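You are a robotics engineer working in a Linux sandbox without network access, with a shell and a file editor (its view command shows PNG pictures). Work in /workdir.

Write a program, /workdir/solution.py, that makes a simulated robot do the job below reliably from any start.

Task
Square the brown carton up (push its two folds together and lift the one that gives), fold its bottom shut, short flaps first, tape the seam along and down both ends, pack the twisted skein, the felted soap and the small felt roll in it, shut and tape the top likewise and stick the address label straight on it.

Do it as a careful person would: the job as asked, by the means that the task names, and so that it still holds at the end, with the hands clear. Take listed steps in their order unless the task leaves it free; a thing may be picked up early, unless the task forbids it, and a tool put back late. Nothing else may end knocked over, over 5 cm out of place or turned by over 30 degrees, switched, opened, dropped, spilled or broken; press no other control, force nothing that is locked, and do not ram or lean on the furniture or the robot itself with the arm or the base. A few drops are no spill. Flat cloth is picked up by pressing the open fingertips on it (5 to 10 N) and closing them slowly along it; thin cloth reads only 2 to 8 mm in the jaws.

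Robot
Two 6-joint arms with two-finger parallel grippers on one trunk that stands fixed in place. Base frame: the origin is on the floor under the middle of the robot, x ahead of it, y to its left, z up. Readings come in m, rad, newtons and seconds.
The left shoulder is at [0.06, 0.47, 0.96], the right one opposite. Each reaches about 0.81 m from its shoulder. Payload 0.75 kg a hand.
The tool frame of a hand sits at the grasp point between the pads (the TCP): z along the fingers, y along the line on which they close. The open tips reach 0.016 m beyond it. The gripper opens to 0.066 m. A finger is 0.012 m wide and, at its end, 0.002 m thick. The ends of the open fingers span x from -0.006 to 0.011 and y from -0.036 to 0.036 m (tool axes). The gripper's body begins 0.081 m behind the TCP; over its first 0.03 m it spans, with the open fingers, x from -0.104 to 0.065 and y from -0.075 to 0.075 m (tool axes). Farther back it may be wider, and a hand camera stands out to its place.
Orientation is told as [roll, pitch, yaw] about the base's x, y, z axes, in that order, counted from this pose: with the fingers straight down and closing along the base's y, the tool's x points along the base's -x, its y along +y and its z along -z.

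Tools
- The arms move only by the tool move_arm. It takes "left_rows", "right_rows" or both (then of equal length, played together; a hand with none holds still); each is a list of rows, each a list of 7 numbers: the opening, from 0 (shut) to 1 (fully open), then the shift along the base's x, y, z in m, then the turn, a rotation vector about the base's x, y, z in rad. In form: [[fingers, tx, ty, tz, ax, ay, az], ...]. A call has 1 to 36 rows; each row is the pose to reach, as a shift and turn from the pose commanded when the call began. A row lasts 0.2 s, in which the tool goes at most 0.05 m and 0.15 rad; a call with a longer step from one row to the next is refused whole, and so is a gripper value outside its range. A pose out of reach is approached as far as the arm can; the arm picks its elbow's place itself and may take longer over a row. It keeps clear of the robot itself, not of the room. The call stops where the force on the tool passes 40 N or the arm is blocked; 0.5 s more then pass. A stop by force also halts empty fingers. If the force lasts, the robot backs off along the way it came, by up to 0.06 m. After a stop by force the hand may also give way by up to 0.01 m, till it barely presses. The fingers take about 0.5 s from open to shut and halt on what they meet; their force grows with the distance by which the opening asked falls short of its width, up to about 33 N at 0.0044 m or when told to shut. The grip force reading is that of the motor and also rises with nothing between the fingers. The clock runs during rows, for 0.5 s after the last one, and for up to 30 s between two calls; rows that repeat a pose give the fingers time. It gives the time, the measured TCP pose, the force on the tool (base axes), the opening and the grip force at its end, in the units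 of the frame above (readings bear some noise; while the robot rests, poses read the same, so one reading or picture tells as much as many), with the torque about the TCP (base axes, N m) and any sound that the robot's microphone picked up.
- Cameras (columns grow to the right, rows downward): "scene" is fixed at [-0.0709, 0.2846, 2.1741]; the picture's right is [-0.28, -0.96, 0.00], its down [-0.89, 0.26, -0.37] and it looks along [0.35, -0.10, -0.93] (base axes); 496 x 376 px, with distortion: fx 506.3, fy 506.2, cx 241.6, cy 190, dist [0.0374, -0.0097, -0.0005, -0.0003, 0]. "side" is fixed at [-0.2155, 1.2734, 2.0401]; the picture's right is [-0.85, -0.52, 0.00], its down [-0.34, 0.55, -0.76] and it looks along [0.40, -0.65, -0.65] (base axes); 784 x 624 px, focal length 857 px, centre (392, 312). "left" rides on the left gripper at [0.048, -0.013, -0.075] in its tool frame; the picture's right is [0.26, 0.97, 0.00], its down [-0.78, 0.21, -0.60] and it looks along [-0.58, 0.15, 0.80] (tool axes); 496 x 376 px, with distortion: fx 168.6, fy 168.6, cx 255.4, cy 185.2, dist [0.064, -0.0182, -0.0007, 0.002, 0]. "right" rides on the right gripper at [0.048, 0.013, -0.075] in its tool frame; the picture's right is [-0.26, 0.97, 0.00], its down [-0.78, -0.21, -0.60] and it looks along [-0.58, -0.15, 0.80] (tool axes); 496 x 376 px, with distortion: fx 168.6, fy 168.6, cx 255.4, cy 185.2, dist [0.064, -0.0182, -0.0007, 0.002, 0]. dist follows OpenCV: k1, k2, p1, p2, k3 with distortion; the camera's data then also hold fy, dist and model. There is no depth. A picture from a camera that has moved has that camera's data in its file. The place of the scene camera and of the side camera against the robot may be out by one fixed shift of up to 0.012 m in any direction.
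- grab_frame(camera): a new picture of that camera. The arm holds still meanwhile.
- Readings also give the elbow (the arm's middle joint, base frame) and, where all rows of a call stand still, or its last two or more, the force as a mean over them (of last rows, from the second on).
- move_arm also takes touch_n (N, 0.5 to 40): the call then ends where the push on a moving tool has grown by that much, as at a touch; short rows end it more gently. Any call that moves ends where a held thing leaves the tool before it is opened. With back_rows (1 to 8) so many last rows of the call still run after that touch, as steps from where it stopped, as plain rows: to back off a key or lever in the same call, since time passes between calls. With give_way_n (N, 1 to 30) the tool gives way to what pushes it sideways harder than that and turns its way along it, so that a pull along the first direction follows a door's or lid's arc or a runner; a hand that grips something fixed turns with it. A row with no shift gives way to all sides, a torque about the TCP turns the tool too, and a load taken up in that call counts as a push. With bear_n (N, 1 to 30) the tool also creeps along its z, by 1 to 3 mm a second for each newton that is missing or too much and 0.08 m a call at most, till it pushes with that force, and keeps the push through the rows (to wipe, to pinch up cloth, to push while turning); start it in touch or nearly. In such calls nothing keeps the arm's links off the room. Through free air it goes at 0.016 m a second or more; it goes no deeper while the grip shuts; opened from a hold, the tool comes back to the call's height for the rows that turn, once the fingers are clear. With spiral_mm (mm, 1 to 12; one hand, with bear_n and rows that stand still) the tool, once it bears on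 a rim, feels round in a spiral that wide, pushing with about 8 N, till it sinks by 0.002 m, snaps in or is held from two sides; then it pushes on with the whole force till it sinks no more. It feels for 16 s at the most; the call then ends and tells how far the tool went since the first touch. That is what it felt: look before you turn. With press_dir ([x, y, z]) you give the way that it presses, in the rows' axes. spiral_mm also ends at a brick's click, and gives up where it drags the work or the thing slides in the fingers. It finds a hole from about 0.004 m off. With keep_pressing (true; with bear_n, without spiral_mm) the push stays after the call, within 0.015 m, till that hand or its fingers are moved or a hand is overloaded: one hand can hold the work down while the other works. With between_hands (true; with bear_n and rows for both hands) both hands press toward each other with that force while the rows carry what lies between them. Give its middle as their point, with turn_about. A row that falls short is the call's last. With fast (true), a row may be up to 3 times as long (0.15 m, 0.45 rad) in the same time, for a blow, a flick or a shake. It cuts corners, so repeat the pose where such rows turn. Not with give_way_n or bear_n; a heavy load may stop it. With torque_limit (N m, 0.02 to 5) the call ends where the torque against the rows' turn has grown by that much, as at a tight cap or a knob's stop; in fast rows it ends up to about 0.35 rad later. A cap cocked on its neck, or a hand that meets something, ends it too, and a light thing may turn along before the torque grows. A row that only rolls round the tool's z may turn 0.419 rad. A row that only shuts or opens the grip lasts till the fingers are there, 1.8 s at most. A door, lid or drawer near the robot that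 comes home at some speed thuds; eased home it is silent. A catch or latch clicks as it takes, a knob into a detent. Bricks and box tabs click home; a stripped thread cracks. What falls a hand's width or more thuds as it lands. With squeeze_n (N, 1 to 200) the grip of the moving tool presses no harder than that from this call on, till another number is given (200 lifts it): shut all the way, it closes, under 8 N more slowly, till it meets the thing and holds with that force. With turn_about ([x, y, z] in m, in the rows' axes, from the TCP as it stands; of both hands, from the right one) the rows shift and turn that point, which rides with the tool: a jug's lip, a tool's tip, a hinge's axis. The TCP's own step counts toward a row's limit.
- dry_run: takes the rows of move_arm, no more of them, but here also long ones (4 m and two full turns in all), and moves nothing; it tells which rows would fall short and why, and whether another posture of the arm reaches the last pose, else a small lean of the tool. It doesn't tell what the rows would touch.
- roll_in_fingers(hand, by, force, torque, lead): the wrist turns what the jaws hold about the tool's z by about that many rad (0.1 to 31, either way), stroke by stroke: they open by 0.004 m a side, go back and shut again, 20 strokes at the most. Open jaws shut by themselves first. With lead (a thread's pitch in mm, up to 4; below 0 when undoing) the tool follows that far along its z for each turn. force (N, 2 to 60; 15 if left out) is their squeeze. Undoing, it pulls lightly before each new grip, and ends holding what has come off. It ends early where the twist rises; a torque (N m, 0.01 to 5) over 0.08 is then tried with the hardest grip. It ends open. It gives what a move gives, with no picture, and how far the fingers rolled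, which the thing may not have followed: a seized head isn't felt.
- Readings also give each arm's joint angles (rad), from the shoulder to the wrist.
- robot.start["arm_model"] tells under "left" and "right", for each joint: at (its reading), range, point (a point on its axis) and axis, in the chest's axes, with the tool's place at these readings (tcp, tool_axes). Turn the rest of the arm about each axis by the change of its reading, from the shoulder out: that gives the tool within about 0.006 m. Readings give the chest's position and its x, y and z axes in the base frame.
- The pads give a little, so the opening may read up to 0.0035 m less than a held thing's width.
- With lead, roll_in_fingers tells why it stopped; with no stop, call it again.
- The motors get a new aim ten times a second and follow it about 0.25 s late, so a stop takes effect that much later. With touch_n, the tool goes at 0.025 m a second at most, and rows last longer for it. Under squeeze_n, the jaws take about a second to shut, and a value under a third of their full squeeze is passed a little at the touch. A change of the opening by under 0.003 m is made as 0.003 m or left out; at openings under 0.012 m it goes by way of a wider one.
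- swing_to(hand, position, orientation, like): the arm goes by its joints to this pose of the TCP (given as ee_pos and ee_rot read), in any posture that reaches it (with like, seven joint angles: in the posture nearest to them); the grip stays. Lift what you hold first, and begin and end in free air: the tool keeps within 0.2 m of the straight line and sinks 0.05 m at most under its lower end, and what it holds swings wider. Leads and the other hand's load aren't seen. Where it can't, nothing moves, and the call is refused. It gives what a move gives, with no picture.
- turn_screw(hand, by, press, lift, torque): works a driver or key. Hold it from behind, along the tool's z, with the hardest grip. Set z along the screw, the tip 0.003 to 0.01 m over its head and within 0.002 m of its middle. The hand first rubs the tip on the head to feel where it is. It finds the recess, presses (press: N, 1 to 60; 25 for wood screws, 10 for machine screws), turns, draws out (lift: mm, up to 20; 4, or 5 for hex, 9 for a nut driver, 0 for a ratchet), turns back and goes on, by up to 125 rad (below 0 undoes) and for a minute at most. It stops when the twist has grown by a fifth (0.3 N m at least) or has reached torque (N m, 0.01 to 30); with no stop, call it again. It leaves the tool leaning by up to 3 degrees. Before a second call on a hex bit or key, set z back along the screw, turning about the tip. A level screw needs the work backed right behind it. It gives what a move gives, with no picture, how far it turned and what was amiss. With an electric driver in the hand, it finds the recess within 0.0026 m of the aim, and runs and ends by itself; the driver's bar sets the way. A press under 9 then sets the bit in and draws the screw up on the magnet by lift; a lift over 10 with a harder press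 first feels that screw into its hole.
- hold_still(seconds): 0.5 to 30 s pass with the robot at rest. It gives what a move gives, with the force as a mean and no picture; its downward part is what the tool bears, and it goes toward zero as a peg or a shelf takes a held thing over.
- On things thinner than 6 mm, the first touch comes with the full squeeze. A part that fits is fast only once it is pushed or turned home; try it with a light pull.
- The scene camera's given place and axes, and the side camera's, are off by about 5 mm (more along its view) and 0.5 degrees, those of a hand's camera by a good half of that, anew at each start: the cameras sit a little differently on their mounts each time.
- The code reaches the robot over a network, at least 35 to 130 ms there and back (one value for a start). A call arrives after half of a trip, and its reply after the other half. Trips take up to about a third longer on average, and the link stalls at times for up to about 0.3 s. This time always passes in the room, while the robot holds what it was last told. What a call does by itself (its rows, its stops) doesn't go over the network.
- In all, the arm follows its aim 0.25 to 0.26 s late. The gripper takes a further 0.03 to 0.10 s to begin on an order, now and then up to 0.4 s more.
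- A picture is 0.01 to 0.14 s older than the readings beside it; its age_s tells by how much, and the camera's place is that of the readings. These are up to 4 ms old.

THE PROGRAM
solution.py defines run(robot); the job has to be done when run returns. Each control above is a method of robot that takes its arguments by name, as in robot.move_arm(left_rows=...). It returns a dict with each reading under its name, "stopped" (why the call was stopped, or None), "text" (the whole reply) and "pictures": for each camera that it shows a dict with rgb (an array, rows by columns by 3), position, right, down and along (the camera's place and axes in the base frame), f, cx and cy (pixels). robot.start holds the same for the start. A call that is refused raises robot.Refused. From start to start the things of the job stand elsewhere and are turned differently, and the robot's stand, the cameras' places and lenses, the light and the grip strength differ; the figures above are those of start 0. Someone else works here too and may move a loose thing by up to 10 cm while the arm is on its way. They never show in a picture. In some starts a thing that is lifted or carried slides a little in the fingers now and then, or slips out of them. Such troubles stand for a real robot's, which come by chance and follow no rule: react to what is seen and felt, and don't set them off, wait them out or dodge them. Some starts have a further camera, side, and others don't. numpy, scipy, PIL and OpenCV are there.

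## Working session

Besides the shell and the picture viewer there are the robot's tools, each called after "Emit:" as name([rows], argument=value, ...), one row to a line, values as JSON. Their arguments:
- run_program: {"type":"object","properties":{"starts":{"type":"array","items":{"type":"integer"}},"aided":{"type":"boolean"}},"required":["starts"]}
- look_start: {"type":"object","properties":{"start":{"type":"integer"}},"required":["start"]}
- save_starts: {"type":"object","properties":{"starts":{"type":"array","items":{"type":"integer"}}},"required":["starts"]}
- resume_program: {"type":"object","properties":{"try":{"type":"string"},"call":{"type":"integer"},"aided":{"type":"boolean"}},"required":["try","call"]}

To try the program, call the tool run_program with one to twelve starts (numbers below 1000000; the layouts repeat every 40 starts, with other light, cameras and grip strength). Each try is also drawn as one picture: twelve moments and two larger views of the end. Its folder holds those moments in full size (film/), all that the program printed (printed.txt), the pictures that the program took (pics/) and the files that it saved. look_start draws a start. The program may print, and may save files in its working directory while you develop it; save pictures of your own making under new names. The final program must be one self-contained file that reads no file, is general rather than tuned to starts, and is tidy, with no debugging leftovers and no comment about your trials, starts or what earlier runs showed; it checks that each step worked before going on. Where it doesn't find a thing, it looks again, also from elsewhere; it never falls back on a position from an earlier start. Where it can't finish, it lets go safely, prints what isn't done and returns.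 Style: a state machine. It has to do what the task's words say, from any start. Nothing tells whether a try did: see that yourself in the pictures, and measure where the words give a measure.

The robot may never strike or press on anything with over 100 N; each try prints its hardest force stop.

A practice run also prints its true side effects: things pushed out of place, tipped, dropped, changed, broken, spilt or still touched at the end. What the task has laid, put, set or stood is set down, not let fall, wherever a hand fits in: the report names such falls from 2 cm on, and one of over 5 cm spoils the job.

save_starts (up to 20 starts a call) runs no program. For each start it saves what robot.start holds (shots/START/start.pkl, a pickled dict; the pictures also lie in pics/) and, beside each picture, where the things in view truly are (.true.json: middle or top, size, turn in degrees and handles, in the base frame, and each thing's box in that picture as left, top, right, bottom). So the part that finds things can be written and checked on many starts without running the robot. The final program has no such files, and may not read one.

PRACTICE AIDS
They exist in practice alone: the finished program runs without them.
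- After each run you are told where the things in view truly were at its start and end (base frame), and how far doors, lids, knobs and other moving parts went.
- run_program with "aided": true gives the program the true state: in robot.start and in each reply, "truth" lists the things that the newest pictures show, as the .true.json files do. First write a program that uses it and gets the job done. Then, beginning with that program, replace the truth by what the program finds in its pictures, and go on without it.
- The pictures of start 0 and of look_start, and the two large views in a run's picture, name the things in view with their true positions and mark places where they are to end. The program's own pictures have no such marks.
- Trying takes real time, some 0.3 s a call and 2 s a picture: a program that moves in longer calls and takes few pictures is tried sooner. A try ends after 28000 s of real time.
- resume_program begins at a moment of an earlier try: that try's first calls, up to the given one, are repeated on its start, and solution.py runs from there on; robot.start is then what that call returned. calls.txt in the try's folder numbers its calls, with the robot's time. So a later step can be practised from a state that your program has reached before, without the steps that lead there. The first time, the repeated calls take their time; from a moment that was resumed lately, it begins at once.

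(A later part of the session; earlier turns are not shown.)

```bash
cd /workdir; ls dev runs | head -100; cat dev/base.py
```

```text
dev:
base.py
cam.py
dbg.py
e1.py
e10.py
e11.py
e12.py
e13.py
e14.py
e15.py
e16.py
e17.py
e18.py
e19.py
e2.py
e20.py
e21.py
e22.py
e23.py
e3.py
e4.py
e5.py
e6.py
e7.py
e8.py
e9.py
fitkp.py
fitkp2.py
gunlib.py
lay.py
mont.py
plog.py
steps1.py

runs:
003_start0
004_start0
005_start0
006_start0
007_start0
008_start0
009_start0
010_start0
011_start1
011_start4
012_start1
013_start1
014_start1
015_start1
016_start1
017_start1
018_start1
019_start1
020_start1
021_start2
022_start2
023_start2
024_start2
025_start2
026_start2
027_start2
028_start2
029_start2
030_start2
031_start2
032_start2
033_start2
034_start2
035_start2
036_start2
037_start2
038_start2
039_start2
040_start2
041_start2
import math
import re

import cv2
import numpy as np
from scipy import ndimage
from scipy.optimize import least_squares
from scipy.spatial.transform import Rotation

X, Y, Z = np.eye(3)
DOWN = np.diag([-1.0, 1.0, -1.0])
TIP = 0.016
PACE = np.array([16, 16, 14, 9, 10, 9])


# ---------------------------------------------------------------- geometry

def vec(*a):
    return np.array(a, float)


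def norm(v):
    return float(np.linalg.norm(v))


def unit(v):
    return np.asarray(v, float) / norm(v)


def turn(rv):
    return cv2.Rodrigues(np.asarray(rv, float))[0]


def rot(axis, degrees):
    return turn(unit(axis) * math.radians(degrees))


def rotvec(R):
    return Rotation.from_matrix(R).as_rotvec()


def heading(degrees):
    return rot(Z, degrees) @ X


def azimuth(v):
    return math.degrees(math.atan2(v[1], v[0]))


def wrap(degrees, period=360.0):
    return (degrees + period / 2) % period - period / 2


def tool(z, x=None, y=None):
    """Tool axes with the fingers along z and x, or else y, as near as can be to the one given."""
    z = unit(z)
    if x is None:
        x = np.cross(y, z)
    x = unit(x - z * np.dot(x, z))
    return np.column_stack([x, np.cross(z, x), z])


def lean(toward, tilt, roll=0.0):
    """Tool axes with the fingers tilted from straight down toward a heading, then rolled."""
    return rot(Z, toward) @ rot(Y, -tilt) @ DOWN @ rot(Z, roll)


def tip_at(point, R, grip=None, push=None):
    return point - TIP * R[:, 2], R, grip, push


# ---------------------------------------------------------------- arms

class Arm:
    """Kinematics, readings and the running command of one arm."""

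    JOINTS = [0, 1, 3, 4, 5, 6]
    FRICTION = vec(0.0018, 0.0104, 0.0068, 0.0039, 0.0031, 0.0031)
    SAG = vec(0.0, 0.0375, 0.0174, 0.006, 0.051, 0.0)
    GIVE = 1 / vec(70, 250, 230, 80, 150, 80)

    def __init__(self, name, start):
        self.name = name
        model, chest = start["arm_model"][name], np.array(start["chest position"])
        self.q0 = np.array(model["at"])[self.JOINTS]
        self.range = np.array(model["range"])[self.JOINTS]
        self.points = np.array(model["point"])[self.JOINTS] + chest
        self.axes = np.array([unit(model["axis"][k]) for k in self.JOINTS])
        self.p0 = np.array(model["tcp"]) + chest
        self.R0 = Rotation.from_matrix(np.array(model["tool_axes"]).T).as_matrix()
        tcp, _, points, axes = self.fk(np.zeros(6))
        self.shoulder, self.upper = points[1], points[2] - points[1]
        self.fore, self.hand = norm(points[4] - points[2]), norm(tcp - points[4])
        self.signs = np.sign(axes.sum(axis=1))
        self.read(start)
        self.grip, self.drag, self.push, self.missed = 1.0, np.zeros(6), np.zeros(3), 0.0
        self.adopt()
        self.cmd = self.command(self.p, self.R, self.q, self.drag)

    def read(self, reply):
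        self.p = np.array(reply[self.name + "_ee_pos"], float)
        self.R = Rotation.from_euler("xyz", reply[self.name + "_ee_rot"]).as_matrix() @ DOWN
        self.q = np.array(reply[self.name + "_joint angles"], float)[self.JOINTS]
        self.force = np.array(reply[self.name + "_force"], float)
        self.width = reply[self.name + "_width"]

    def adopt(self):
        """Take the measured pose as the aim."""
        self.aim, self.aim_q = (self.p.copy(), self.R.copy()), self.q.copy()

    @property
    def tip(self):
        return self.p + TIP * self.R[:, 2]

    def fk(self, q):
        R, t, points, axes = np.eye(3), np.zeros(3), np.empty((6, 3)), np.empty((6, 3))
        for k in range(6):
            points[k], axes[k] = R @ self.points[k] + t, R @ self.axes[k]
            R = R @ turn(self.axes[k] * (q[k] - self.q0[k]))
            t = points[k] - R @ self.points[k]
        return R @ self.p0 + t, R @ self.R0, points, axes

    def postures(self, p, R):
        """Both sets of joint angles that give this pose, and by how much the wrist falls short of it."""
        reach = p - self.hand * R[:, 2] - self.shoulder
        upper, fore, span = norm(self.upper), self.fore, norm(reach)
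        short = max(0.0, span - 0.993 * (upper + fore))
        span -= short
        bend = math.acos(np.clip((span ** 2 - upper ** 2 - fore ** 2) / (2 * upper * fore), -1, 1))
        slope = math.acos(reach[2] / norm(reach)) - math.atan2(fore * math.sin(bend), upper + fore * math.cos(bend))
        waist, crank = math.atan2(reach[1], reach[0]), math.atan2(self.upper[0], self.upper[2])
        M = turn(-Y * (slope + bend)) @ turn(-Z * waist) @ R
        roll, pitch, spin = math.atan2(M[1, 2], M[0, 2]), math.acos(np.clip(M[2, 2], -1, 1)), math.atan2(M[2, 1], -M[2, 0])
        both = [vec(waist, slope - crank, bend + crank, roll + k * math.pi, pitch * (1 - 2 * k), spin + k * math.pi) for k in (0, 1)]
        return [wrap(q * self.signs, 2 * math.pi) for q in both], short

    def ik(self, p, R, near=None):
        """The posture nearest to a given one, and how far it is out of reach or out of the joints' range."""
        near = self.aim_q if near is None else near
        both, short = self.postures(p, R)
        q = near + min((wrap(q - near, 2 * math.pi) for q in both), key=norm)
        inside = np.clip(q, *self.range.T)
        return inside, short + 0.2 * norm(q - inside)

    def cost(self, q):
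        beyond = np.maximum(0.0, np.maximum(self.range[:, 0] + 0.5 - q, q - self.range[:, 1] + 0.5))
        return norm(q - self.aim_q) + 10 * beyond[3:].sum() + 2 * (q[4] < 0)

    def command(self, p, R, q, drag):
        """The pose to ask for, so that the soft joints come to rest at p, R."""
        at, axes_now, points, axes = self.fk(q)
        lever = np.cross(axes, at - 0.1 * axes_now[:, 2] - points) @ Z
        dq = drag + self.SAG * lever + self.GIVE * (np.cross(axes, at - points) @ self.push)
        there, axes_there = self.fk(q + dq)[:2]
        return p + there - at, axes_there @ axes_now.T @ R

    def row(self, p, R, gain=5.0):
        """Advance the aim to p, R and give the pose to ask for."""
        q, miss = self.ik(p, R)
        if miss > 0.002:
            self.missed = max(self.missed, miss)
            p, R = self.fk(q)[:2]
        self.drag = np.clip(self.drag + gain * (q - self.aim_q), -self.FRICTION, self.FRICTION)
        self.aim, self.aim_q = (p, R), q
        return self.command(p, R, q, self.drag)

    def learn(self, gain):
        """In free air, what the tool misses its aim by is put down to the command."""
        (p, R), (cp, cR) = self.aim, self.cmd
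        self.cmd = cp + gain * (self.p - p), turn(gain * rotvec(self.R @ R.T)) @ cR


class Hands:
    """Moves one arm or both through way points, each (position, axes, opening, push); None keeps a part."""

    def __init__(self, robot):
        self.robot = robot
        self.L, self.R = Arm("left", robot.start), Arm("right", robot.start)

    @staticmethod
    def ways(arms, step, swing):
        now = {arm: (*arm.aim, arm.grip, arm.push) for arm in arms}
        rows = {arm: [] for arm in arms}
        for i in range(max(map(len, arms.values()))):
            goal = {}
            for arm, way in arms.items():
                given = (*way[min(i, len(way) - 1)], None, None, None)
                goal[arm] = tuple(old if new is None else new for old, new in zip(now[arm], given))
            turns = {arm: rotvec(goal[arm][1] @ now[arm][1].T) for arm in arms}
            n = max(max(norm(goal[arm][0] - now[arm][0]) / step, norm(turns[arm]) / swing,
                        norm(goal[arm][3] - now[arm][3]) / 2.5) for arm in arms)
            n = max(1, math.ceil(n - 1e-6))
            for arm in arms:
                (p, R, _, push), (target, _, grip, pushed) = now[arm], goal[arm]
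                rows[arm] += [(p + (target - p) * k, turn(turns[arm] * k) @ R, grip, push + (pushed - push) * k)
                              for k in np.arange(1, n + 1) / n]
            now = goal
        return rows

    def go(self, L=None, R=None, step=0.03, swing=0.11, free="", gain=5.0, **options):
        """Returns True if the motion was stopped early. free names the hands that end in free air."""
        arms = {arm: [way] if isinstance(way, tuple) else list(way)
                for arm, way in ((self.L, L), (self.R, R)) if way is not None}
        rows = self.ways(arms, step, swing)
        for first in range(0, len(next(iter(rows.values()))), 36):
            asked, lists = {}, {}
            for arm in arms:
                asked[arm], lists[arm.name + "_rows"] = [arm.cmd], []
                for p, axes, grip, arm.push in rows[arm][first:first + 36]:
                    (cp, cR), (lp, lR) = arm.row(p, axes, gain), asked[arm][-1]
                    shift, rv = cp - lp, rotvec(cR @ lR.T)
                    cp = lp + shift / max(1.0, norm(shift) / 0.049)
                    cR = turn(rv / max(1.0, norm(rv) / 0.147)) @ lR
                    asked[arm].append((cp, cR))
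                    lists[arm.name + "_rows"].append([float(v) for v in (grip, *(cp - arm.cmd[0]), *rotvec(cR @ arm.cmd[1].T))])
                    arm.grip = grip
            reply = self.robot.move_arm(**lists, **options)
            self.L.read(reply)
            self.R.read(reply)
            self.reply = reply
            for arm in arms:
                arm.cmd = asked[arm][-1]
            if reply["stopped"]:
                self.after_stop(asked, reply["stopped"])
                return True
        for arm in arms:
            if arm.name[0].upper() in free:
                arm.learn(0.5)
        return False

    @staticmethod
    def after_stop(asked, why):
        """A stop leaves the command at the measured pose, or on the row's line as far along as the tool got."""
        found = re.search(r"row (\d+)", why)
        for arm, poses in asked.items():
            k = min(int(found.group(1)), len(poses) - 1) if found else len(poses) - 1
            (p0, _), (p1, R1) = poses[k - 1], poses[k]
            along = unit(p1 - p0) if norm(p1 - p0) > 1e-5 else np.zeros(3)
            arm.cmd = p0 + along * np.clip(np.dot(arm.p - p0, along), 0.0, norm(p1 - p0)), R1
            if "measured one" in why:
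                arm.cmd = arm.p.copy(), arm.R.copy()
            arm.push = np.zeros(3)
            arm.adopt()

    def travel(self, L=None, R=None, **options):
        """Go by the joints to poses in free air, in the posture that leaves the wrist most room."""
        ways = {}
        for key, goal in (("L", L), ("R", R)):
            if goal is not None:
                arm = getattr(self, key)
                q = min(arm.postures(*goal[:2])[0], key=arm.cost)
                ways[key] = arm, q, goal[2:]
        n = max(math.ceil(np.abs((q - arm.aim_q) * PACE).max()) for arm, q, _ in ways.values())
        return self.go(**{key: [(*arm.fk(arm.aim_q + (q - arm.aim_q) * k / n)[:2], *rest) for k in range(1, n + 1)]
                          for key, (arm, q, rest) in ways.items()}, step=0.045, swing=0.14, free="".join(ways), **options)

    def settle(self, which, within=0.0015, tries=3):
        """Correct the named hands, which are in free air, till they rest at their aims."""
        for _ in range(tries):
            ways = {}
            for key in which:
                arm = getattr(self, key)
                if norm(arm.p - arm.aim[0]) + 0.05 * norm(rotvec(arm.R @ arm.aim[1].T)) > within:
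                    arm.learn(0.9)
                    arm.aim_q = arm.ik(arm.p, arm.R)[0]
                    ways[key] = arm.aim
            if not ways:
                return
            self.go(**ways, gain=12.0)
```

```bash
cd /workdir; cat dev/dbg.py dev/gunlib.py dev/steps1.py dev/e23.py; tail -15 runs/041_start2/calls.txt
```

```text
# ---------------------------------------------------------------- development aids
import pickle
np.set_printoptions(precision=4, suppress=True, linewidth=200)
LOG = []
_go = Hands.go
def go(self, *a, **k):
    r = _go(self, *a, **k)
    for x in (self.L, self.R):
        if x.missed:
            print(f"  REACH {x.name} short by {x.missed:.3f} going to {x.aim[0].round(3)} q {x.aim_q.round(2)}"); x.missed = 0.0
    self.n = getattr(self, "n", 0) + 1
    extra = [l for l in self.reply["text"].split("\n") if not l.startswith(("left", "right", "chest", "time_s", "truth", "stops so far"))]
    if r and "as much as was asked" not in self.reply["stopped"]:
        print("  STOP", self.reply["stopped"][:200])
    elif extra and not r:
        print("  TEXT", " | ".join(extra)[:300])
    LOG.append(({x.name: (x.cmd, x.aim) for x in (self.L, self.R)}, {k: v for k, v in self.reply.items() if k not in ("pictures", "truth", "text")}))
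    return r
Hands.go = go
def dump(self):
    pickle.dump(LOG, open("log.pkl", "wb"))
    pickle.dump({x.name: (x.cmd, x.aim, x.aim_q, x.drag, x.grip) for x in (self.L, self.R)}, open("arms.pkl", "wb"))
def show(self, tag="", which="LR"):
    print(f"[{self.reply['time_s']:.0f}s] {tag}", *(f"{a.name[0]}: tip {a.tip.round(3)} e {((a.p - a.aim[0]) * 1000).round(0)} r {np.degrees(rotvec(a.R @ a.aim[1].T)).round(0)} F {a.force.round(0)} w {a.width}" for a in (self.L, self.R) if a.name[0].upper() in which))
def look(self, cam):
    r = self.robot.grab_frame(camera=cam)
    self.truth = {t["name"]: t for t in r.get("truth", [])}
    self.known = {**getattr(self, "known", {}), **self.truth}
    LOG.append(("truth", cam, self.truth))
    return r["pictures"][cam]
def tr(self, cam="side", gun=False):
    self.look(cam)
    T = self.truth
    c = T.get("brown carton")
    print("   T", c and (c["centre"], c["yaw"], c["tilt"]), " ".join("".join(w[0] for w in n.split()[2:]) + f"={t['now']:.0f}" for n, t in sorted(T.items()) if "now" in t and "carton" in n),
          [v for k, v in T.get("teal tape gun", {}).items() if k in ("centre", "yaw", "tilt", "handles")] if gun else "")
Hands.dump, Hands.show, Hands.look, Hands.tr = dump, show, look, tr
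def pose(self):
    self.look("side")
    c = self.known["brown carton"]
    return np.array(c["centre"]), c["yaw"], c["tilt"]
def wall(self):
    T = self.truth
    return T["brown carton left wall"]["now"] if "brown carton left wall" in T else 180 - T["brown carton back wall"]["now"]
Hands.pose, Hands.wall = pose, wall
def gun(self, cam="side"):
    self.look(cam)
    t = self.truth.get("teal tape gun")
    if t:
        a = self.R
        print("   G", t["centre"], t["yaw"], t["tilt"], t["foot_top_z"], t["handles"], "| in hand", (a.R.T @ (np.array(t["centre"]) - a.p) * 1000).round(0), (a.R.T @ (np.array(t["handles"][0]) - a.p) * 1000).round(0), [k for k in self.truth if "tape" in k])
    return t
Hands.gun = gun
def reach_note(self):
    print("   q", self.L.q.round(2), self.R.q.round(2))
Hands.joints = reach_note
ROLLER = vec(0.1415, -0.0505, 0)
HANDLE = vec(-0.093, -0.018, 0)
def align(a, b):
    c = np.cross(unit(a), unit(b))
    return turn(c / max(norm(c), 1e-9) * math.atan2(norm(c), unit(a) @ unit(b)))
class Held:
    def __init__(self, b, g, yaw):
        self.b = b; G = rot(Z, yaw)
        self.R = b.R.R.T @ G; self.p = b.R.R.T @ (g + G @ ROLLER - b.R.p)
    def now(self):
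        a = self.b.R
        return a.p + a.R @ self.p, a.R @ self.R
    def fix(self, apply=True, tag=""):
        self.b.look("side"); t = self.b.truth.get("teal tape gun")
        if not t:
            self.b.look("left"); t = self.b.truth.get("teal tape gun")
        a = self.b.R; r, G = self.now()
        c, h = np.array(t["centre"]), np.array(t["handles"][0])
        G2 = align(G @ HANDLE, h - c) @ G; r2 = c + G2 @ ROLLER
        print(f"   {tag} roller {r2.round(3)} off(uvw) {(G.T @ (r2 - r) * 1000).round(0)} rot {np.degrees(G.T @ rotvec(G2 @ G.T)).round(0)} yaw {t['yaw']} tilt {t['tilt']} z {t['foot_top_z']} F {a.force.round(0)} w {a.width}", [k for k in self.b.truth if "tape" in k and "gun" not in k])
        if apply:
            self.R, self.p = a.R.T @ G2, a.R.T @ (r2 - a.p)
    def at(self, point, s, psi):
        u = math.cos(math.radians(psi)) * s + math.sin(math.radians(psi)) * Z; w = np.cross(Z, s)
        R = np.column_stack([u, np.cross(w, u), w]) @ self.R.T
        return point - R @ self.p, R
def take_gun(b, du=-0.05, tilt=45, dz=0.0):
    t = b.gun(); g = np.array(t["centre"]); yaw = t["yaw"]
    u, v = heading(yaw), heading(yaw + 90)
    p = g + du * u - 0.018 * v + dz * Z; R = lean(yaw, tilt)
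    b.go(R=(p + 0.12 * Z, R, 1), free="R")
    b.go(R=(p + 0.04 * Z, R, 1), free="R")
    b.go(R=(p, R), step=0.015)
    b.go(R=[(None, None, 0)] * 4)
    h = Held(b, g, yaw)
    b.go(R=(p + 0.12 * Z, R, None, 3.5 * Z), step=0.02); h.fix(tag="lifted")
    return h
TABLE = 0.74
def square(b, c, yaw, end=140):
    e = heading(yaw); n = np.cross(Z, e); c = vec(c[0], c[1], 0.74)
    RL = lean(yaw, 13); RR = lean(yaw + 180, 18)
    pl = c - 0.121 * e; pr = c + 0.261 * e
    b.go(L=tip_at(pl + 0.10 * Z, RL, 0.6), R=tip_at(pr + 0.10 * Z, RR, 0), free="LR")
    b.go(L=tip_at(pl + 0.02 * Z, RL), R=tip_at(pr + 0.02 * Z, RR), step=0.02, free="LR")
    b.go(L=tip_at(pl + 0.001 * Z, RL), R=tip_at(pr, RR), step=0.004)
    zl, zr = b.L.tip[2] - 0.74, b.R.tip[2] - 0.74 + 0.0045
    b.go(L=tip_at(pl + zl * Z, RL), R=tip_at(pr + zr * Z, RR), step=0.005)
    b.go(L=tip_at(pl + 0.013 * e + zl * Z, RL, None, 2 * e), R=tip_at(pr - 0.013 * e + zr * Z, RR, None, -2 * e), step=0.005)
    pl, pr = b.L.tip.copy(), b.R.tip.copy()
    def slide(th):
        return np.interp(th, [30, 90], [0, 0.08]) * e
    def arc(th):
        t = math.radians(th)
        return pr + slide(th) + 0.14 * (math.cos(t) - 1) * e + (0.14 * math.sin(t) - np.interp(th, [30, 90], [0, 0.025])) * Z
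    def force(th):
        return np.interp(th, [0, 10, 30, 60, 90], [17, 15, 10, 7, 6])
    def at(ts):
        b.go(L=[tip_at(pl + slide(t) + np.interp(t, [30, 90], [0, 0.008]) * Z, lean(yaw, np.interp(t, [30, 85], [13, 52])), None, force(t) * e) for t in ts],
             R=[tip_at(arc(t), lean(yaw + 180, np.interp(t, [40, 90], [18, 0])), None, -force(t) * e) for t in ts], step=0.01)
    at([0, 2, 4, 6, 8, 10]); at([14, 18, 22, 26, 30]); at([40, 50, 60, 70, 80, 90]); b.show(90); b.tr()
    top = b.R.tip.copy(); RR = b.R.aim[1]
    b.go(R=tip_at(top - 0.004 * Z, RR, None, -5 * e - 10 * Z), step=0.005)
    b.go(L=[tip_at(b.L.tip + 0.03 * Z - 0.06 * e, b.L.aim[1], None, 0 * e), tip_at(pl + 0.18 * Z - 0.1 * e, RL)], free="L")
    def over(th, push):
        t = math.radians(th)
        return tip_at(top + 0.125 * math.cos(t) * e + 0.125 * (math.sin(t) - 1) * Z - 0.004 * Z, lean(yaw + 160, np.interp(th, [100, 140], [0, 25])) @ rot(Z, -20), None, push)
    b.go(R=[over(t, np.interp(t, [90, 120], [1, 0.3]) * (-4 * e - 10 * Z)) for t in range(95, end + 1, 5)], step=0.01); b.show(end, "R"); b.tr()
    b.go(R=[over(t, 0 * e) for t in range(end, 69, -10)], step=0.02); b.show(end, "R"); b.tr()
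    b.go(R=(b.R.aim[0] + 0.03 * e + 0.08 * Z,), free="R")

def roll(b, c0, c1, yaw, half, phi0, phi1, lift, force=5.0, peek=False):
    """c0, c1: grip centre before and after; the axis runs along heading(yaw) from the left hand to the right."""
    e = heading(yaw)
    def hands(c, phi, gap, f):
        beta = np.clip(50 * math.cos(math.radians(phi)), -35, 35); Q = rot(e, phi); out = {}
        for key, s in (("L", 1), ("R", -1)):
            R = Q @ lean(yaw + 90 - 90 * s, 90 - beta)
            out[key] = tip_at(c - s * (half + gap) * e, R, 1.0, s * f * e)
        return out
    def go(poses, **k):
        return b.go(L=[p["L"] for p in poses], R=[p["R"] for p in poses], **k)
    b.travel(**hands(c0 + 0.10 * Z, phi0, 0.04, 0)); b.joints()
    go([hands(c0, phi0, 0.03, 0)], free="LR"); b.show("beside")
    go([hands(c0, phi0, 0.005, 0), hands(c0, phi0, 0.0, force)], step=0.01); b.show("squeezed"); b.tr()
    way = []
    for k in np.linspace(0, 1, 13):
        way.append(hands(c0 + (c1 - c0) * k + lift(k) * Z, phi0 + (phi1 - phi0) * k, 0, force))
    for part in (way[:4], way[4:9], way[9:]):
        go(part, step=0.02); b.show("rolling"); b.tr(); b.joints()
    go([hands(c1, phi1, 0, force)], step=0.008); b.show("down"); b.tr()
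    go([hands(c1, phi1, 0.0, 0), hands(c1, phi1, 0.04, 0)], step=0.01, free="LR"); b.tr()
    go([hands(c1 + 0.12 * Z, phi1, 0.06, 0)], free="LR")

def stand_up(b, c, yaw, goal, goal_yaw):
    """c: middle of the wall that lies on the table."""
    e = heading(yaw); n = np.cross(Z, e); mid = vec(c[0], c[1], TABLE + 0.0735)
    R = lean(yaw + 90, 45); p = mid + 0.107 * e - 0.095 * n
    b.travel(R=(p - 0.05 * R[:, 2] + 0.03 * Z - 0.02 * n, R, 1)); b.joints()
    b.go(R=(p - 0.04 * R[:, 2], R), free="R")
    b.go(R=(p, R), step=0.015); b.show("at flap", "R")
    b.go(R=[(None, None, 0)] * 4); b.show("pinched", "R"); b.tr()
    way = []
    for k in np.linspace(0, 1, 13)[1:]:
        Q = rot(Z, (goal_yaw - yaw) * k) @ rot(e, -90 * k)
        z = np.interp(k, [0, 0.25, 0.6, 1], [0.0735, 0.17, 0.19, 0.16])
        m = mid + (goal - mid) * k; m[2] = TABLE + z
        way.append((m + Q @ (p - mid), Q @ R))
    for part in (way[:4], way[4:8], way[8:]):
        b.go(R=part, free="R"); b.show("turning", "R"); b.tr(); b.joints()
    b.go(R=(way[-1][0] - 0.039 * Z, None, None, -2 * Z), step=0.01); b.show("down", "R"); b.tr()
    b.go(R=[(None, None, 1, 0 * Z)] * 3); b.tr()
    b.go(R=(b.R.aim[0] - 0.07 * b.R.aim[1][:, 2],), free="R")

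def frame(b):
    """Middle on the table, heading of the long sides, heading of the short sides (both mod 180)."""
    for cam in ("side", "scene"):
        b.look(cam); T = b.truth
        if "brown carton" in T:
            break
    T = b.known
    c, e = np.array(T["brown carton"]["centre"]), heading(T["brown carton"]["yaw"])
    n = np.cross(Z, e); n *= np.sign(n @ (np.array(T["brown carton inside"]["top"]) - c))
    th = math.radians(next((t["now"] if "back" not in k else 180 - t["now"] for k, t in b.truth.items() if k.endswith("wall")), 90))
    d = math.cos(th) * e + math.sin(th) * n
    c = c + 0.07 * d + 0.002 * n; c[2] = TABLE
    return c, azimuth(e), azimuth(d)

def fold(b, c, d, normal, half, rim, r=0.05, tilt=58, grip=0.5, stops=(20, 45, 70, 90), keep=False):
    """d: from the middle to the left hand's crease; normal: that flap's outward normal."""
    def at(th, s):
        t = math.radians(th); off = 0.006
        n = s * normal
        return tip_at(c + s * half * d + rim * Z - (r * math.sin(t) - off * math.cos(t)) * n + (r * math.cos(t) + off * math.sin(t)) * Z, lean(azimuth(-n), tilt), grip)
    def go(ts, **k):
        return b.go(L=[at(t, 1) for t in ts], R=[at(t, -1) for t in ts], **k)
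    def out(s, gap, up):
        p, R, g, _ = at(0, s)
        return p + gap * s * normal + up * Z, R, g
    b.travel(L=out(1, 0.05, 0.06), R=out(-1, 0.05, 0.06)); b.joints()
    b.go(L=out(1, 0.03, 0), R=out(-1, 0.03, 0), free="LR")
    last = 0
    for end in stops:
        go(list(range(last, end, 10)) + [end], step=0.012); last = end; b.show(f"{end} {tang(b.L, normal):.1f} {tang(b.R, normal):.1f}"); b.tr()
    if not keep:
        go(range(end, -1, -15), step=0.02)
        b.go(L=out(1, 0.04, 0.05), R=out(-1, 0.04, 0.05), free="LR"); b.tr()

def tang(a, d):
    r = a.p - a.shoulder; t = unit(vec(-r[1], r[0], 0)); return a.force @ t / (t @ d)

def yaw_by(b, c, across, rim, angle, goal):
    """Pinch the long flap on the side of across and turn the carton about its middle."""
    R = lean(azimuth(across) + 90, 0); p = c + 0.072 * across + (rim + 0.055) * Z
    R = min((R, R @ rot(Z, 180)), key=lambda R: sum(b.R.cost(min(b.R.postures(c + Q @ (p - c), Q @ R)[0], key=b.R.cost)) for Q in (np.eye(3), rot(Z, angle))))
    b.travel(R=(p + 0.07 * Z, R, 1)); b.joints(); b.go(R=(p, R), step=0.015); b.go(R=[(None, None, 0)] * 4); b.show("pinch", "R")
    b.go(R=[(c + (goal - c) * k + rot(Z, angle * k) @ (p - c) + np.interp(k, [0, 0.2, 0.8, 1], [0.01, 0.02, 0.02, 0]) * Z, rot(Z, angle * k) @ R) for k in np.linspace(0, 1, 11)], step=0.02); b.joints(); b.tr()
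    b.go(R=[(None, None, 1)] * 3); b.go(R=(b.R.aim[0] + 0.07 * Z,), free="R")

def crease(b, key, w, n, side, depth=0.024):
    """w: middle of the crease; n: inward; side: level and along the crease, away from the robot."""
    R = lean(azimuth(side), 10)
    def at(x, z, grip=1):
        return tip_at(w + 0.028 * side + (x - 0.036) * n + z * Z, R, grip)
    b.travel(**{key: at(-0.045, 0.11)})
    b.go(**{key: at(-0.035, 0.048)}, free=key)
    for way in ([at(0.0, 0.048), at(0.02, 0.044)], [at(0.038, 0.03), at(0.042, 0.0)], [at(0.042, -depth)]):
        b.go(**{key: way}, step=0.012); b.show("fold", key); b.tr()
    b.go(**{key: [at(0.036, -depth, g) for g in (0.8, 0.6, 0.4, 0.2, 0, 0, 0)]}); b.show("crease", key); b.tr()

def pinch(b, key, p, side, down=4):
    R = lean(azimuth(side), 0); arm = getattr(b, key)
    R = min((R, R @ rot(Z, 180)), key=lambda R: arm.cost(min(arm.postures(p, R)[0], key=arm.cost)))
    b.travel(**{key: (p + 0.07 * Z, R, 1)}); b.go(**{key: (p, R)}, step=0.015); b.go(**{key: [(None, None, 0)] * 4}); b.go(**{key: (None, None, None, -down * Z)})

def let_go(b, keys, up=0.07):
    b.go(**{k: [(None, None, 1, 0 * Z)] * 3 for k in keys}); b.go(**{k: (getattr(b, k).aim[0] + up * Z,) for k in keys}, free=keys)

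def recrease(b, key, w, n, side, depth=0.026):
    R = lean(azimuth(side), 10)
    def at(x, z, grip=1):
        return tip_at(w + 0.028 * side + (x - 0.036) * n + z * Z, R, grip)
    b.travel(**{key: at(0.042, 0.10)})
    b.go(**{key: at(0.042, 0.04)}, free=key)
    b.go(**{key: at(0.042, -depth)}, step=0.012); b.show("fold", key); b.tr()
    for _ in range(3):
        if not b.go(**{key: [at(0.036, -depth, 0)] * 5}):
            break
    b.show("crease", key); b.tr()

def push_long(b, key, w, n, stops, r=0.055, tilt=55, grip=0.5):
    R = lean(azimuth(n), tilt)
    def at(th):
        t = math.radians(th); off = 0.005
        return tip_at(w + (r * math.sin(t) - off * math.cos(t)) * n + (r * math.cos(t) + off * math.sin(t)) * Z, R, grip)
    b.travel(**{key: (at(0)[0] - 0.05 * n + 0.05 * Z, R, grip)}); b.joints()
    b.go(**{key: (at(0)[0] - 0.03 * n, R)}, free=key)
    last = 0
    for end in stops:
        b.go(**{key: [at(t) for t in list(range(last, end, 10)) + [end]]}, step=0.012); last = end; b.show(f"{end} {tang(getattr(b, key), n):.1f}", key); b.tr()

def vee(b, key, w, n, stops, r=0.045, tilt=45, press=12, start=0):
    """Push a long flap in with the upper finger; the lower one ends at the wall."""
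    arm = getattr(b, key)
    R = min((lean(azimuth(n), tilt, s) for s in (90, -90)), key=lambda R: arm.cost(min(arm.postures(w, R)[0], key=arm.cost)))
    up = R[:, 1] * np.sign(R[2, 1])
    def at(th, f=0, r=r):
        t = math.radians(th); off = 0.004
        return tip_at(w + (r * math.sin(t) - off * math.cos(t)) * n + (r * math.cos(t) + off * math.sin(t)) * Z - 0.034 * up, R, 1, -f * Z)
    def arc(th):
        return at(th, np.interp(th, [45, 90], [0, press]), np.interp(th, [45, 90], [0.056, r]))
    b.travel(**{key: (arc(start)[0] - 0.05 * n + 0.05 * Z, R, 1)}); b.joints()
    b.go(**{key: (arc(start)[0] - 0.03 * n, R)}, free=key)
    last = start
    for end in stops:
        b.go(**{key: [arc(t) for t in list(range(last, end, 10)) + [end]]}, step=0.012); last = end; b.show(f"{end} {tang(arm, n):.1f}", key); b.tr()
def run(robot):
    b = Hands(robot); b.L.grip = 0; b.R.grip = 0.5
    b.go(R=(b.R.p + 0.06 * Z - 0.07 * Y,), free="R")
    c, ya, yb = frame(b); print(c, ya, yb); b.tr()
    n = heading(ya - 90)
    vee(b, "R", c - 0.07 * n + 0.171 * Z, n, (90,), start=40)
    let_go(b, "L", 0.06)
    c, ya, yb = frame(b); print(c, ya, yb); b.tr()
    n = heading(ya + 90)
    vee(b, "L", c - 0.07 * n + 0.171 * Z, n, (20, 45, 70, 90))
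    a = heading(ya + 180)
    for d in (0.02, -0.02, 0):
        b.go(L=(b.L.aim[0] + 0 * a, None, None, -12 * Z + 300 * d * a), step=0.005); b.show(f"{d} {tang(b.L, a):.1f} {tang(b.R, a):.1f}"); b.tr()
    b.dump()
138 173.4 s move_arm
139 175.0 s move_arm
140 175.1 s grab_frame
141 176.5 s move_arm
142 176.6 s grab_frame
143 178.4 s move_arm
144 178.5 s grab_frame
145 180.1 s move_arm
146 180.1 s grab_frame
147 181.3 s move_arm
148 181.4 s grab_frame
149 183.0 s move_arm
150 183.1 s grab_frame
151 184.3 s move_arm
152 184.4 s grab_frame
```

```bash
cd /workdir; ls runs/041_start2 runs/041_start2/film runs/041_start2/pics | head -70; tail -30 runs/041_start2/printed.txt; cat dev/mont.py; cat shots/2/pics/000_scene.true.json | python3 -m json.tool --compact | head -c 5000
```

```text
runs/041_start2:
arms.pkl
calls.txt
film
film.png
log.pkl
pics
printed.txt
solution.py

runs/041_start2/film:
00_156s.png
01_156s.png
02_167s.png
03_167s.png
04_167s.png
05_167s.png
06_176s.png
07_176s.png
08_176s.png
09_176s.png
10_184s.png
11_184s.png

runs/041_start2/pics:
159_side.json
159_side.png
160_side.json
160_side.png
165_side.json
165_side.png
168_side.json
168_side.png
169_side.json
169_side.png
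173_side.json
173_side.png
176_side.json
176_side.png
178_side.json
178_side.png
180_side.json
180_side.png
182_side.json
182_side.png
184_side.json
184_side.png
186_side.json
186_side.png
[0.3769 0.0069 0.74  ] 172.0 -98.9
   T ([0.388, 0.078, 0.862], 172.0, 90) bbf=44 btf=2 bw=91 fbf=0 ftf=1 lbf=93 ltf=-0 rbf=104 rtf=0 rw=89 
   q [0.87 0.61 0.99 0.   1.55 0.7 ] [0.65 0.08 1.93 0.87 0.73 0.23]
[167s] 90 -3.2 r: tip [ 0.372 -0.043  0.893] e [ 2. -1.  2.] r [ 1.  1. -1.] F [ 0. -3. 18.] w 0.0661
   T ([0.391, 0.081, 0.862], 171.0, 90) bbf=91 btf=-1 bw=92 fbf=1 ftf=1 lbf=96 ltf=-0 rbf=104 rtf=0 rw=88 
[0.3776 0.0103 0.74  ] 171.0 -100.8
   T ([0.391, 0.081, 0.861], 171.0, 90) bbf=91 btf=-1 bw=92 fbf=0 ftf=2 lbf=96 ltf=-0 rbf=104 rtf=0 rw=88 
   q [ 0.43  0.2   1.71  0.84  1.15 -0.06] [0.76 0.35 1.86 1.08 0.52 0.06]
[175s] 20 -2.9 l: tip [0.396 0.095 0.941] e [6. 7. 0.] r [ 0. -0.  1.] F [-5.  9. -1.] w 0.0656
   T ([0.391, 0.081, 0.861], 171.0, 90) bbf=91 btf=-1 bw=92 fbf=11 ftf=2 lbf=96 ltf=-0 rbf=104 rtf=0 rw=88 
[176s] 45 -4.1 l: tip [0.4   0.078 0.931] e [13. 11.  2.] r [-0. -0.  2.] F [-4.  9.  3.] w 0.0655
   T ([0.391, 0.081, 0.861], 171.0, 90) bbf=91 btf=-1 bw=92 fbf=30 ftf=2 lbf=96 ltf=-0 rbf=104 rtf=0 rw=88 
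[178s] 70 -3.6 l: tip [0.393 0.062 0.908] e [7. 4. 0.] r [-0.  0.  2.] F [ 5. -1.  9.] w 0.066
   T ([0.391, 0.081, 0.861], 171.0, 90) bbf=91 btf=-1 bw=92 fbf=61 ftf=2 lbf=96 ltf=-0 rbf=104 rtf=0 rw=88 
[180s] 90 -2.4 l: tip [0.388 0.062 0.886] e [ 2.  4. -5.] r [0. 1. 1.] F [ 3. -1. 12.] w 0.066
   T ([0.391, 0.081, 0.861], 171.0, 90) bbf=91 btf=-1 bw=92 fbf=91 ftf=2 lbf=96 ltf=-0 rbf=104 rtf=0 rw=88 
[181s] 0.02 -2.5 1.1 l: tip [0.388 0.062 0.885] e [ 3.  4. -5.] r [0. 0. 1.] F [-3.  1. 10.] w 0.066 r: tip [ 0.372 -0.042  0.892] e [ 2. -1.  1.] r [ 0.  1. -1.] F [ 1. -1. 17.] w 0.0661
   T ([0.391, 0.081, 0.861], 171.0, 90) bbf=91 btf=-1 bw=92 fbf=91 ftf=2 lbf=96 ltf=-0 rbf=104 rtf=0 rw=88 
[183s] -0.02 9.9 0.9 l: tip [0.388 0.062 0.885] e [ 2.  3. -6.] r [0. 1. 1.] F [ 9. -1. 15.] w 0.066 r: tip [ 0.372 -0.042  0.892] e [ 2. -1.  1.] r [ 0.  1. -1.] F [-1. -2. 21.] w 0.0661
   T ([0.391, 0.081, 0.861], 171.0, 90) bbf=91 btf=-1 bw=92 fbf=91 ftf=2 lbf=96 ltf=-0 rbf=104 rtf=0 rw=88 
[184s] 0 2.6 0.7 l: tip [0.388 0.062 0.885] e [ 2.  4. -6.] r [0. 1. 1.] F [ 3. -1. 12.] w 0.066 r: tip [ 0.372 -0.042  0.892] e [ 2. -1.  1.] r [ 0.  1. -1.] F [ 0. -1. 20.] w 0.0661
   T ([0.391, 0.081, 0.861], 171.0, 90) bbf=91 btf=-1 bw=92 fbf=91 ftf=2 lbf=96 ltf=-0 rbf=104 rtf=0 rw=88 
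import sys
from PIL import Image, ImageDraw
def mont(out, files, cols=2, scale=1.0, rot=False, crop=None):
    ims=[]
    for f in files:
        im=Image.open(f).convert('RGB')
        if crop: im=im.crop(crop)
        if rot: im=im.rotate(180)
        im=im.resize((int(im.width*scale),int(im.height*scale)),Image.LANCZOS)
        ImageDraw.Draw(im).text((3,3),f.split('/')[-1],fill=(255,0,0))
        ims.append(im)
    w=max(i.width for i in ims); h=max(i.height for i in ims)
    W=Image.new('RGB',(w*cols,h*((len(ims)+cols-1)//cols)))
    for i,im in enumerate(ims): W.paste(im,((i%cols)*w,(i//cols)*h))
    W.save(out)
if __name__=='__main__':
    import argparse
    a=argparse.ArgumentParser(); a.add_argument('files',nargs='+'); a.add_argument('-o',default='/workdir/tmp/a.png'); a.add_argument('-c',type=int,default=2); a.add_argument('-s',type=float,default=1.0); a.add_argument('-r',action='store_true'); a.add_argument('-k',default=None)
    n=a.parse_args(); mont(n.o,n.files,n.c,n.s,n.r,tuple(map(int,n.k.split(','))) if n.k else None)
{"time_s":0.0,"things":[{"name":"brown carton","centre":[0.379,0.138,0.742],"size":[0.21,0.101,0.004],"yaw":-82.0,"tilt":0,"foot_top_z":[0.74,0.743]},{"name":"twisted skein","centre":[0.294,0.369,0.758],"size":[0.15,0.038,0.037],"yaw":-112.0,"tilt":0,"foot_top_z":[0.74,0.777],"box":[131,259,178,272]},{"name":"brown carton inside","top":[0.335,0.132,0.813],"size":[0.198,0.128],"yaw":-82.0},{"name":"felted soap","centre":[0.41,0.369,0.756],"size":[0.082,0.054,0.032],"yaw":144.0,"tilt":0,"foot_top_z":[0.74,0.772],"box":[132,222,151,247]},{"name":"small felt roll","centre":[0.496,0.365,0.759],"size":[0.13,0.037,0.038],"yaw":-94.0,"tilt":0,"foot_top_z":[0.74,0.778],"box":[115,201,154,225]},{"name":"address label","centre":[0.541,-0.487,0.815],"size":[0.076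,0.114,0.0],"yaw":-92.0,"tilt":0,"foot_top_z":[0.814,0.816],"box":[320,88,352,117]},{"name":"brown carton back bottom flap","centre":[0.312,-0.013,0.751],"handles":[[0.29,-0.05,0.751]],"moves":"turns","axis":[0.14,-0.99,0.0],"pivot":[0.348,-0.008,0.751],"now":0.0,"shut_open":[90.0,0.0],"box":[225,188,283,235]},{"name":"brown carton back wall","centre":[0.398,-0.001,0.751],"moves":"turns","axis":[-0.99,-0.14,0.0],"pivot":[0.412,-0.105,0.749],"now":178.0,"shut_open":[90.0,0.0],"box":[208,174,272,220]},{"name":"leaflet","centre":[0.634,0.27,0.887],"size":[0.42,0.121,0.295],"yaw":-90.0,"tilt":0,"foot_top_z":[0.74,1.035],"box":[44,95,205,200]},{"name":"brown carton left wall","centre":[0.374,0.172,0.748],"moves":"turns","axis":[-0.99,-0.14,0.0],"pivot":[0.384,0.103,0.749],"now":2.0,"shut_open":[90.0,0.0],"box":[176,198,223,242]},{"name":"brown carton left top flap","centre":[0.456,0.184,0.748],"handles":[[0.483,0.187,0.748]],"moves":"turns","axis":[-0.14,0.99,-0.03],"pivot":[0.42,0.179,0.748],"now":0.0,"shut_open":[90.0,0.0],"box":[166,184,208,219]},{"name":"brown carton front bottom flap","centre":[0.293,0.126,0.742],"handles":[[0.262,0.156,0.742]],"moves":"turns","axis":[-0.14,0.99,0.0],"pivot":[0.329,0.131,0.742],"now":0.0,"shut_open":[90.0,0.0],"box":[201,220,250,258]},{"name":"brown carton left bottom flap","centre":[0.292,0.161,0.748],"handles":[[0.268,0.135,0.749]],"moves":"turns","axis":[0.14,-0.99,0.03],"pivot":[0.328,0.166,0.748],"now":0.0,"shut_open":[90.0,0.0],"box":[190,219,234,258]},{"name":"brown carton back top flap","centre":[0.483,0.011,0.751],"handles":[[0.51,0.014,0.751]],"moves":"turns","axis":[-0.14,0.99,0.0],"pivot":[0.448,0.006,0.751],"now":0.0,"shut_open":[90.0,0.0],"box":[199,155,252,196]},{"name":"brown carton front top flap","centre":[0.464,0.149,0.742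],"handles":[[0.491,0.153,0.742]],"moves":"turns","axis":[0.14,-0.99,0.0],"pivot":[0.429,0.144,0.742],"now":0.0,"shut_open":[90.0,0.0],"box":[167,183,209,203]},{"name":"teal tape gun","centre":[0.481,-0.309,0.769],"size":[0.307,0.125,0.058],"yaw":-6.0,"tilt":0,"foot_top_z":[0.74,0.798],"handles":[[0.386,-0.316,0.769]],"box":[281,99,326,173]}]}
```

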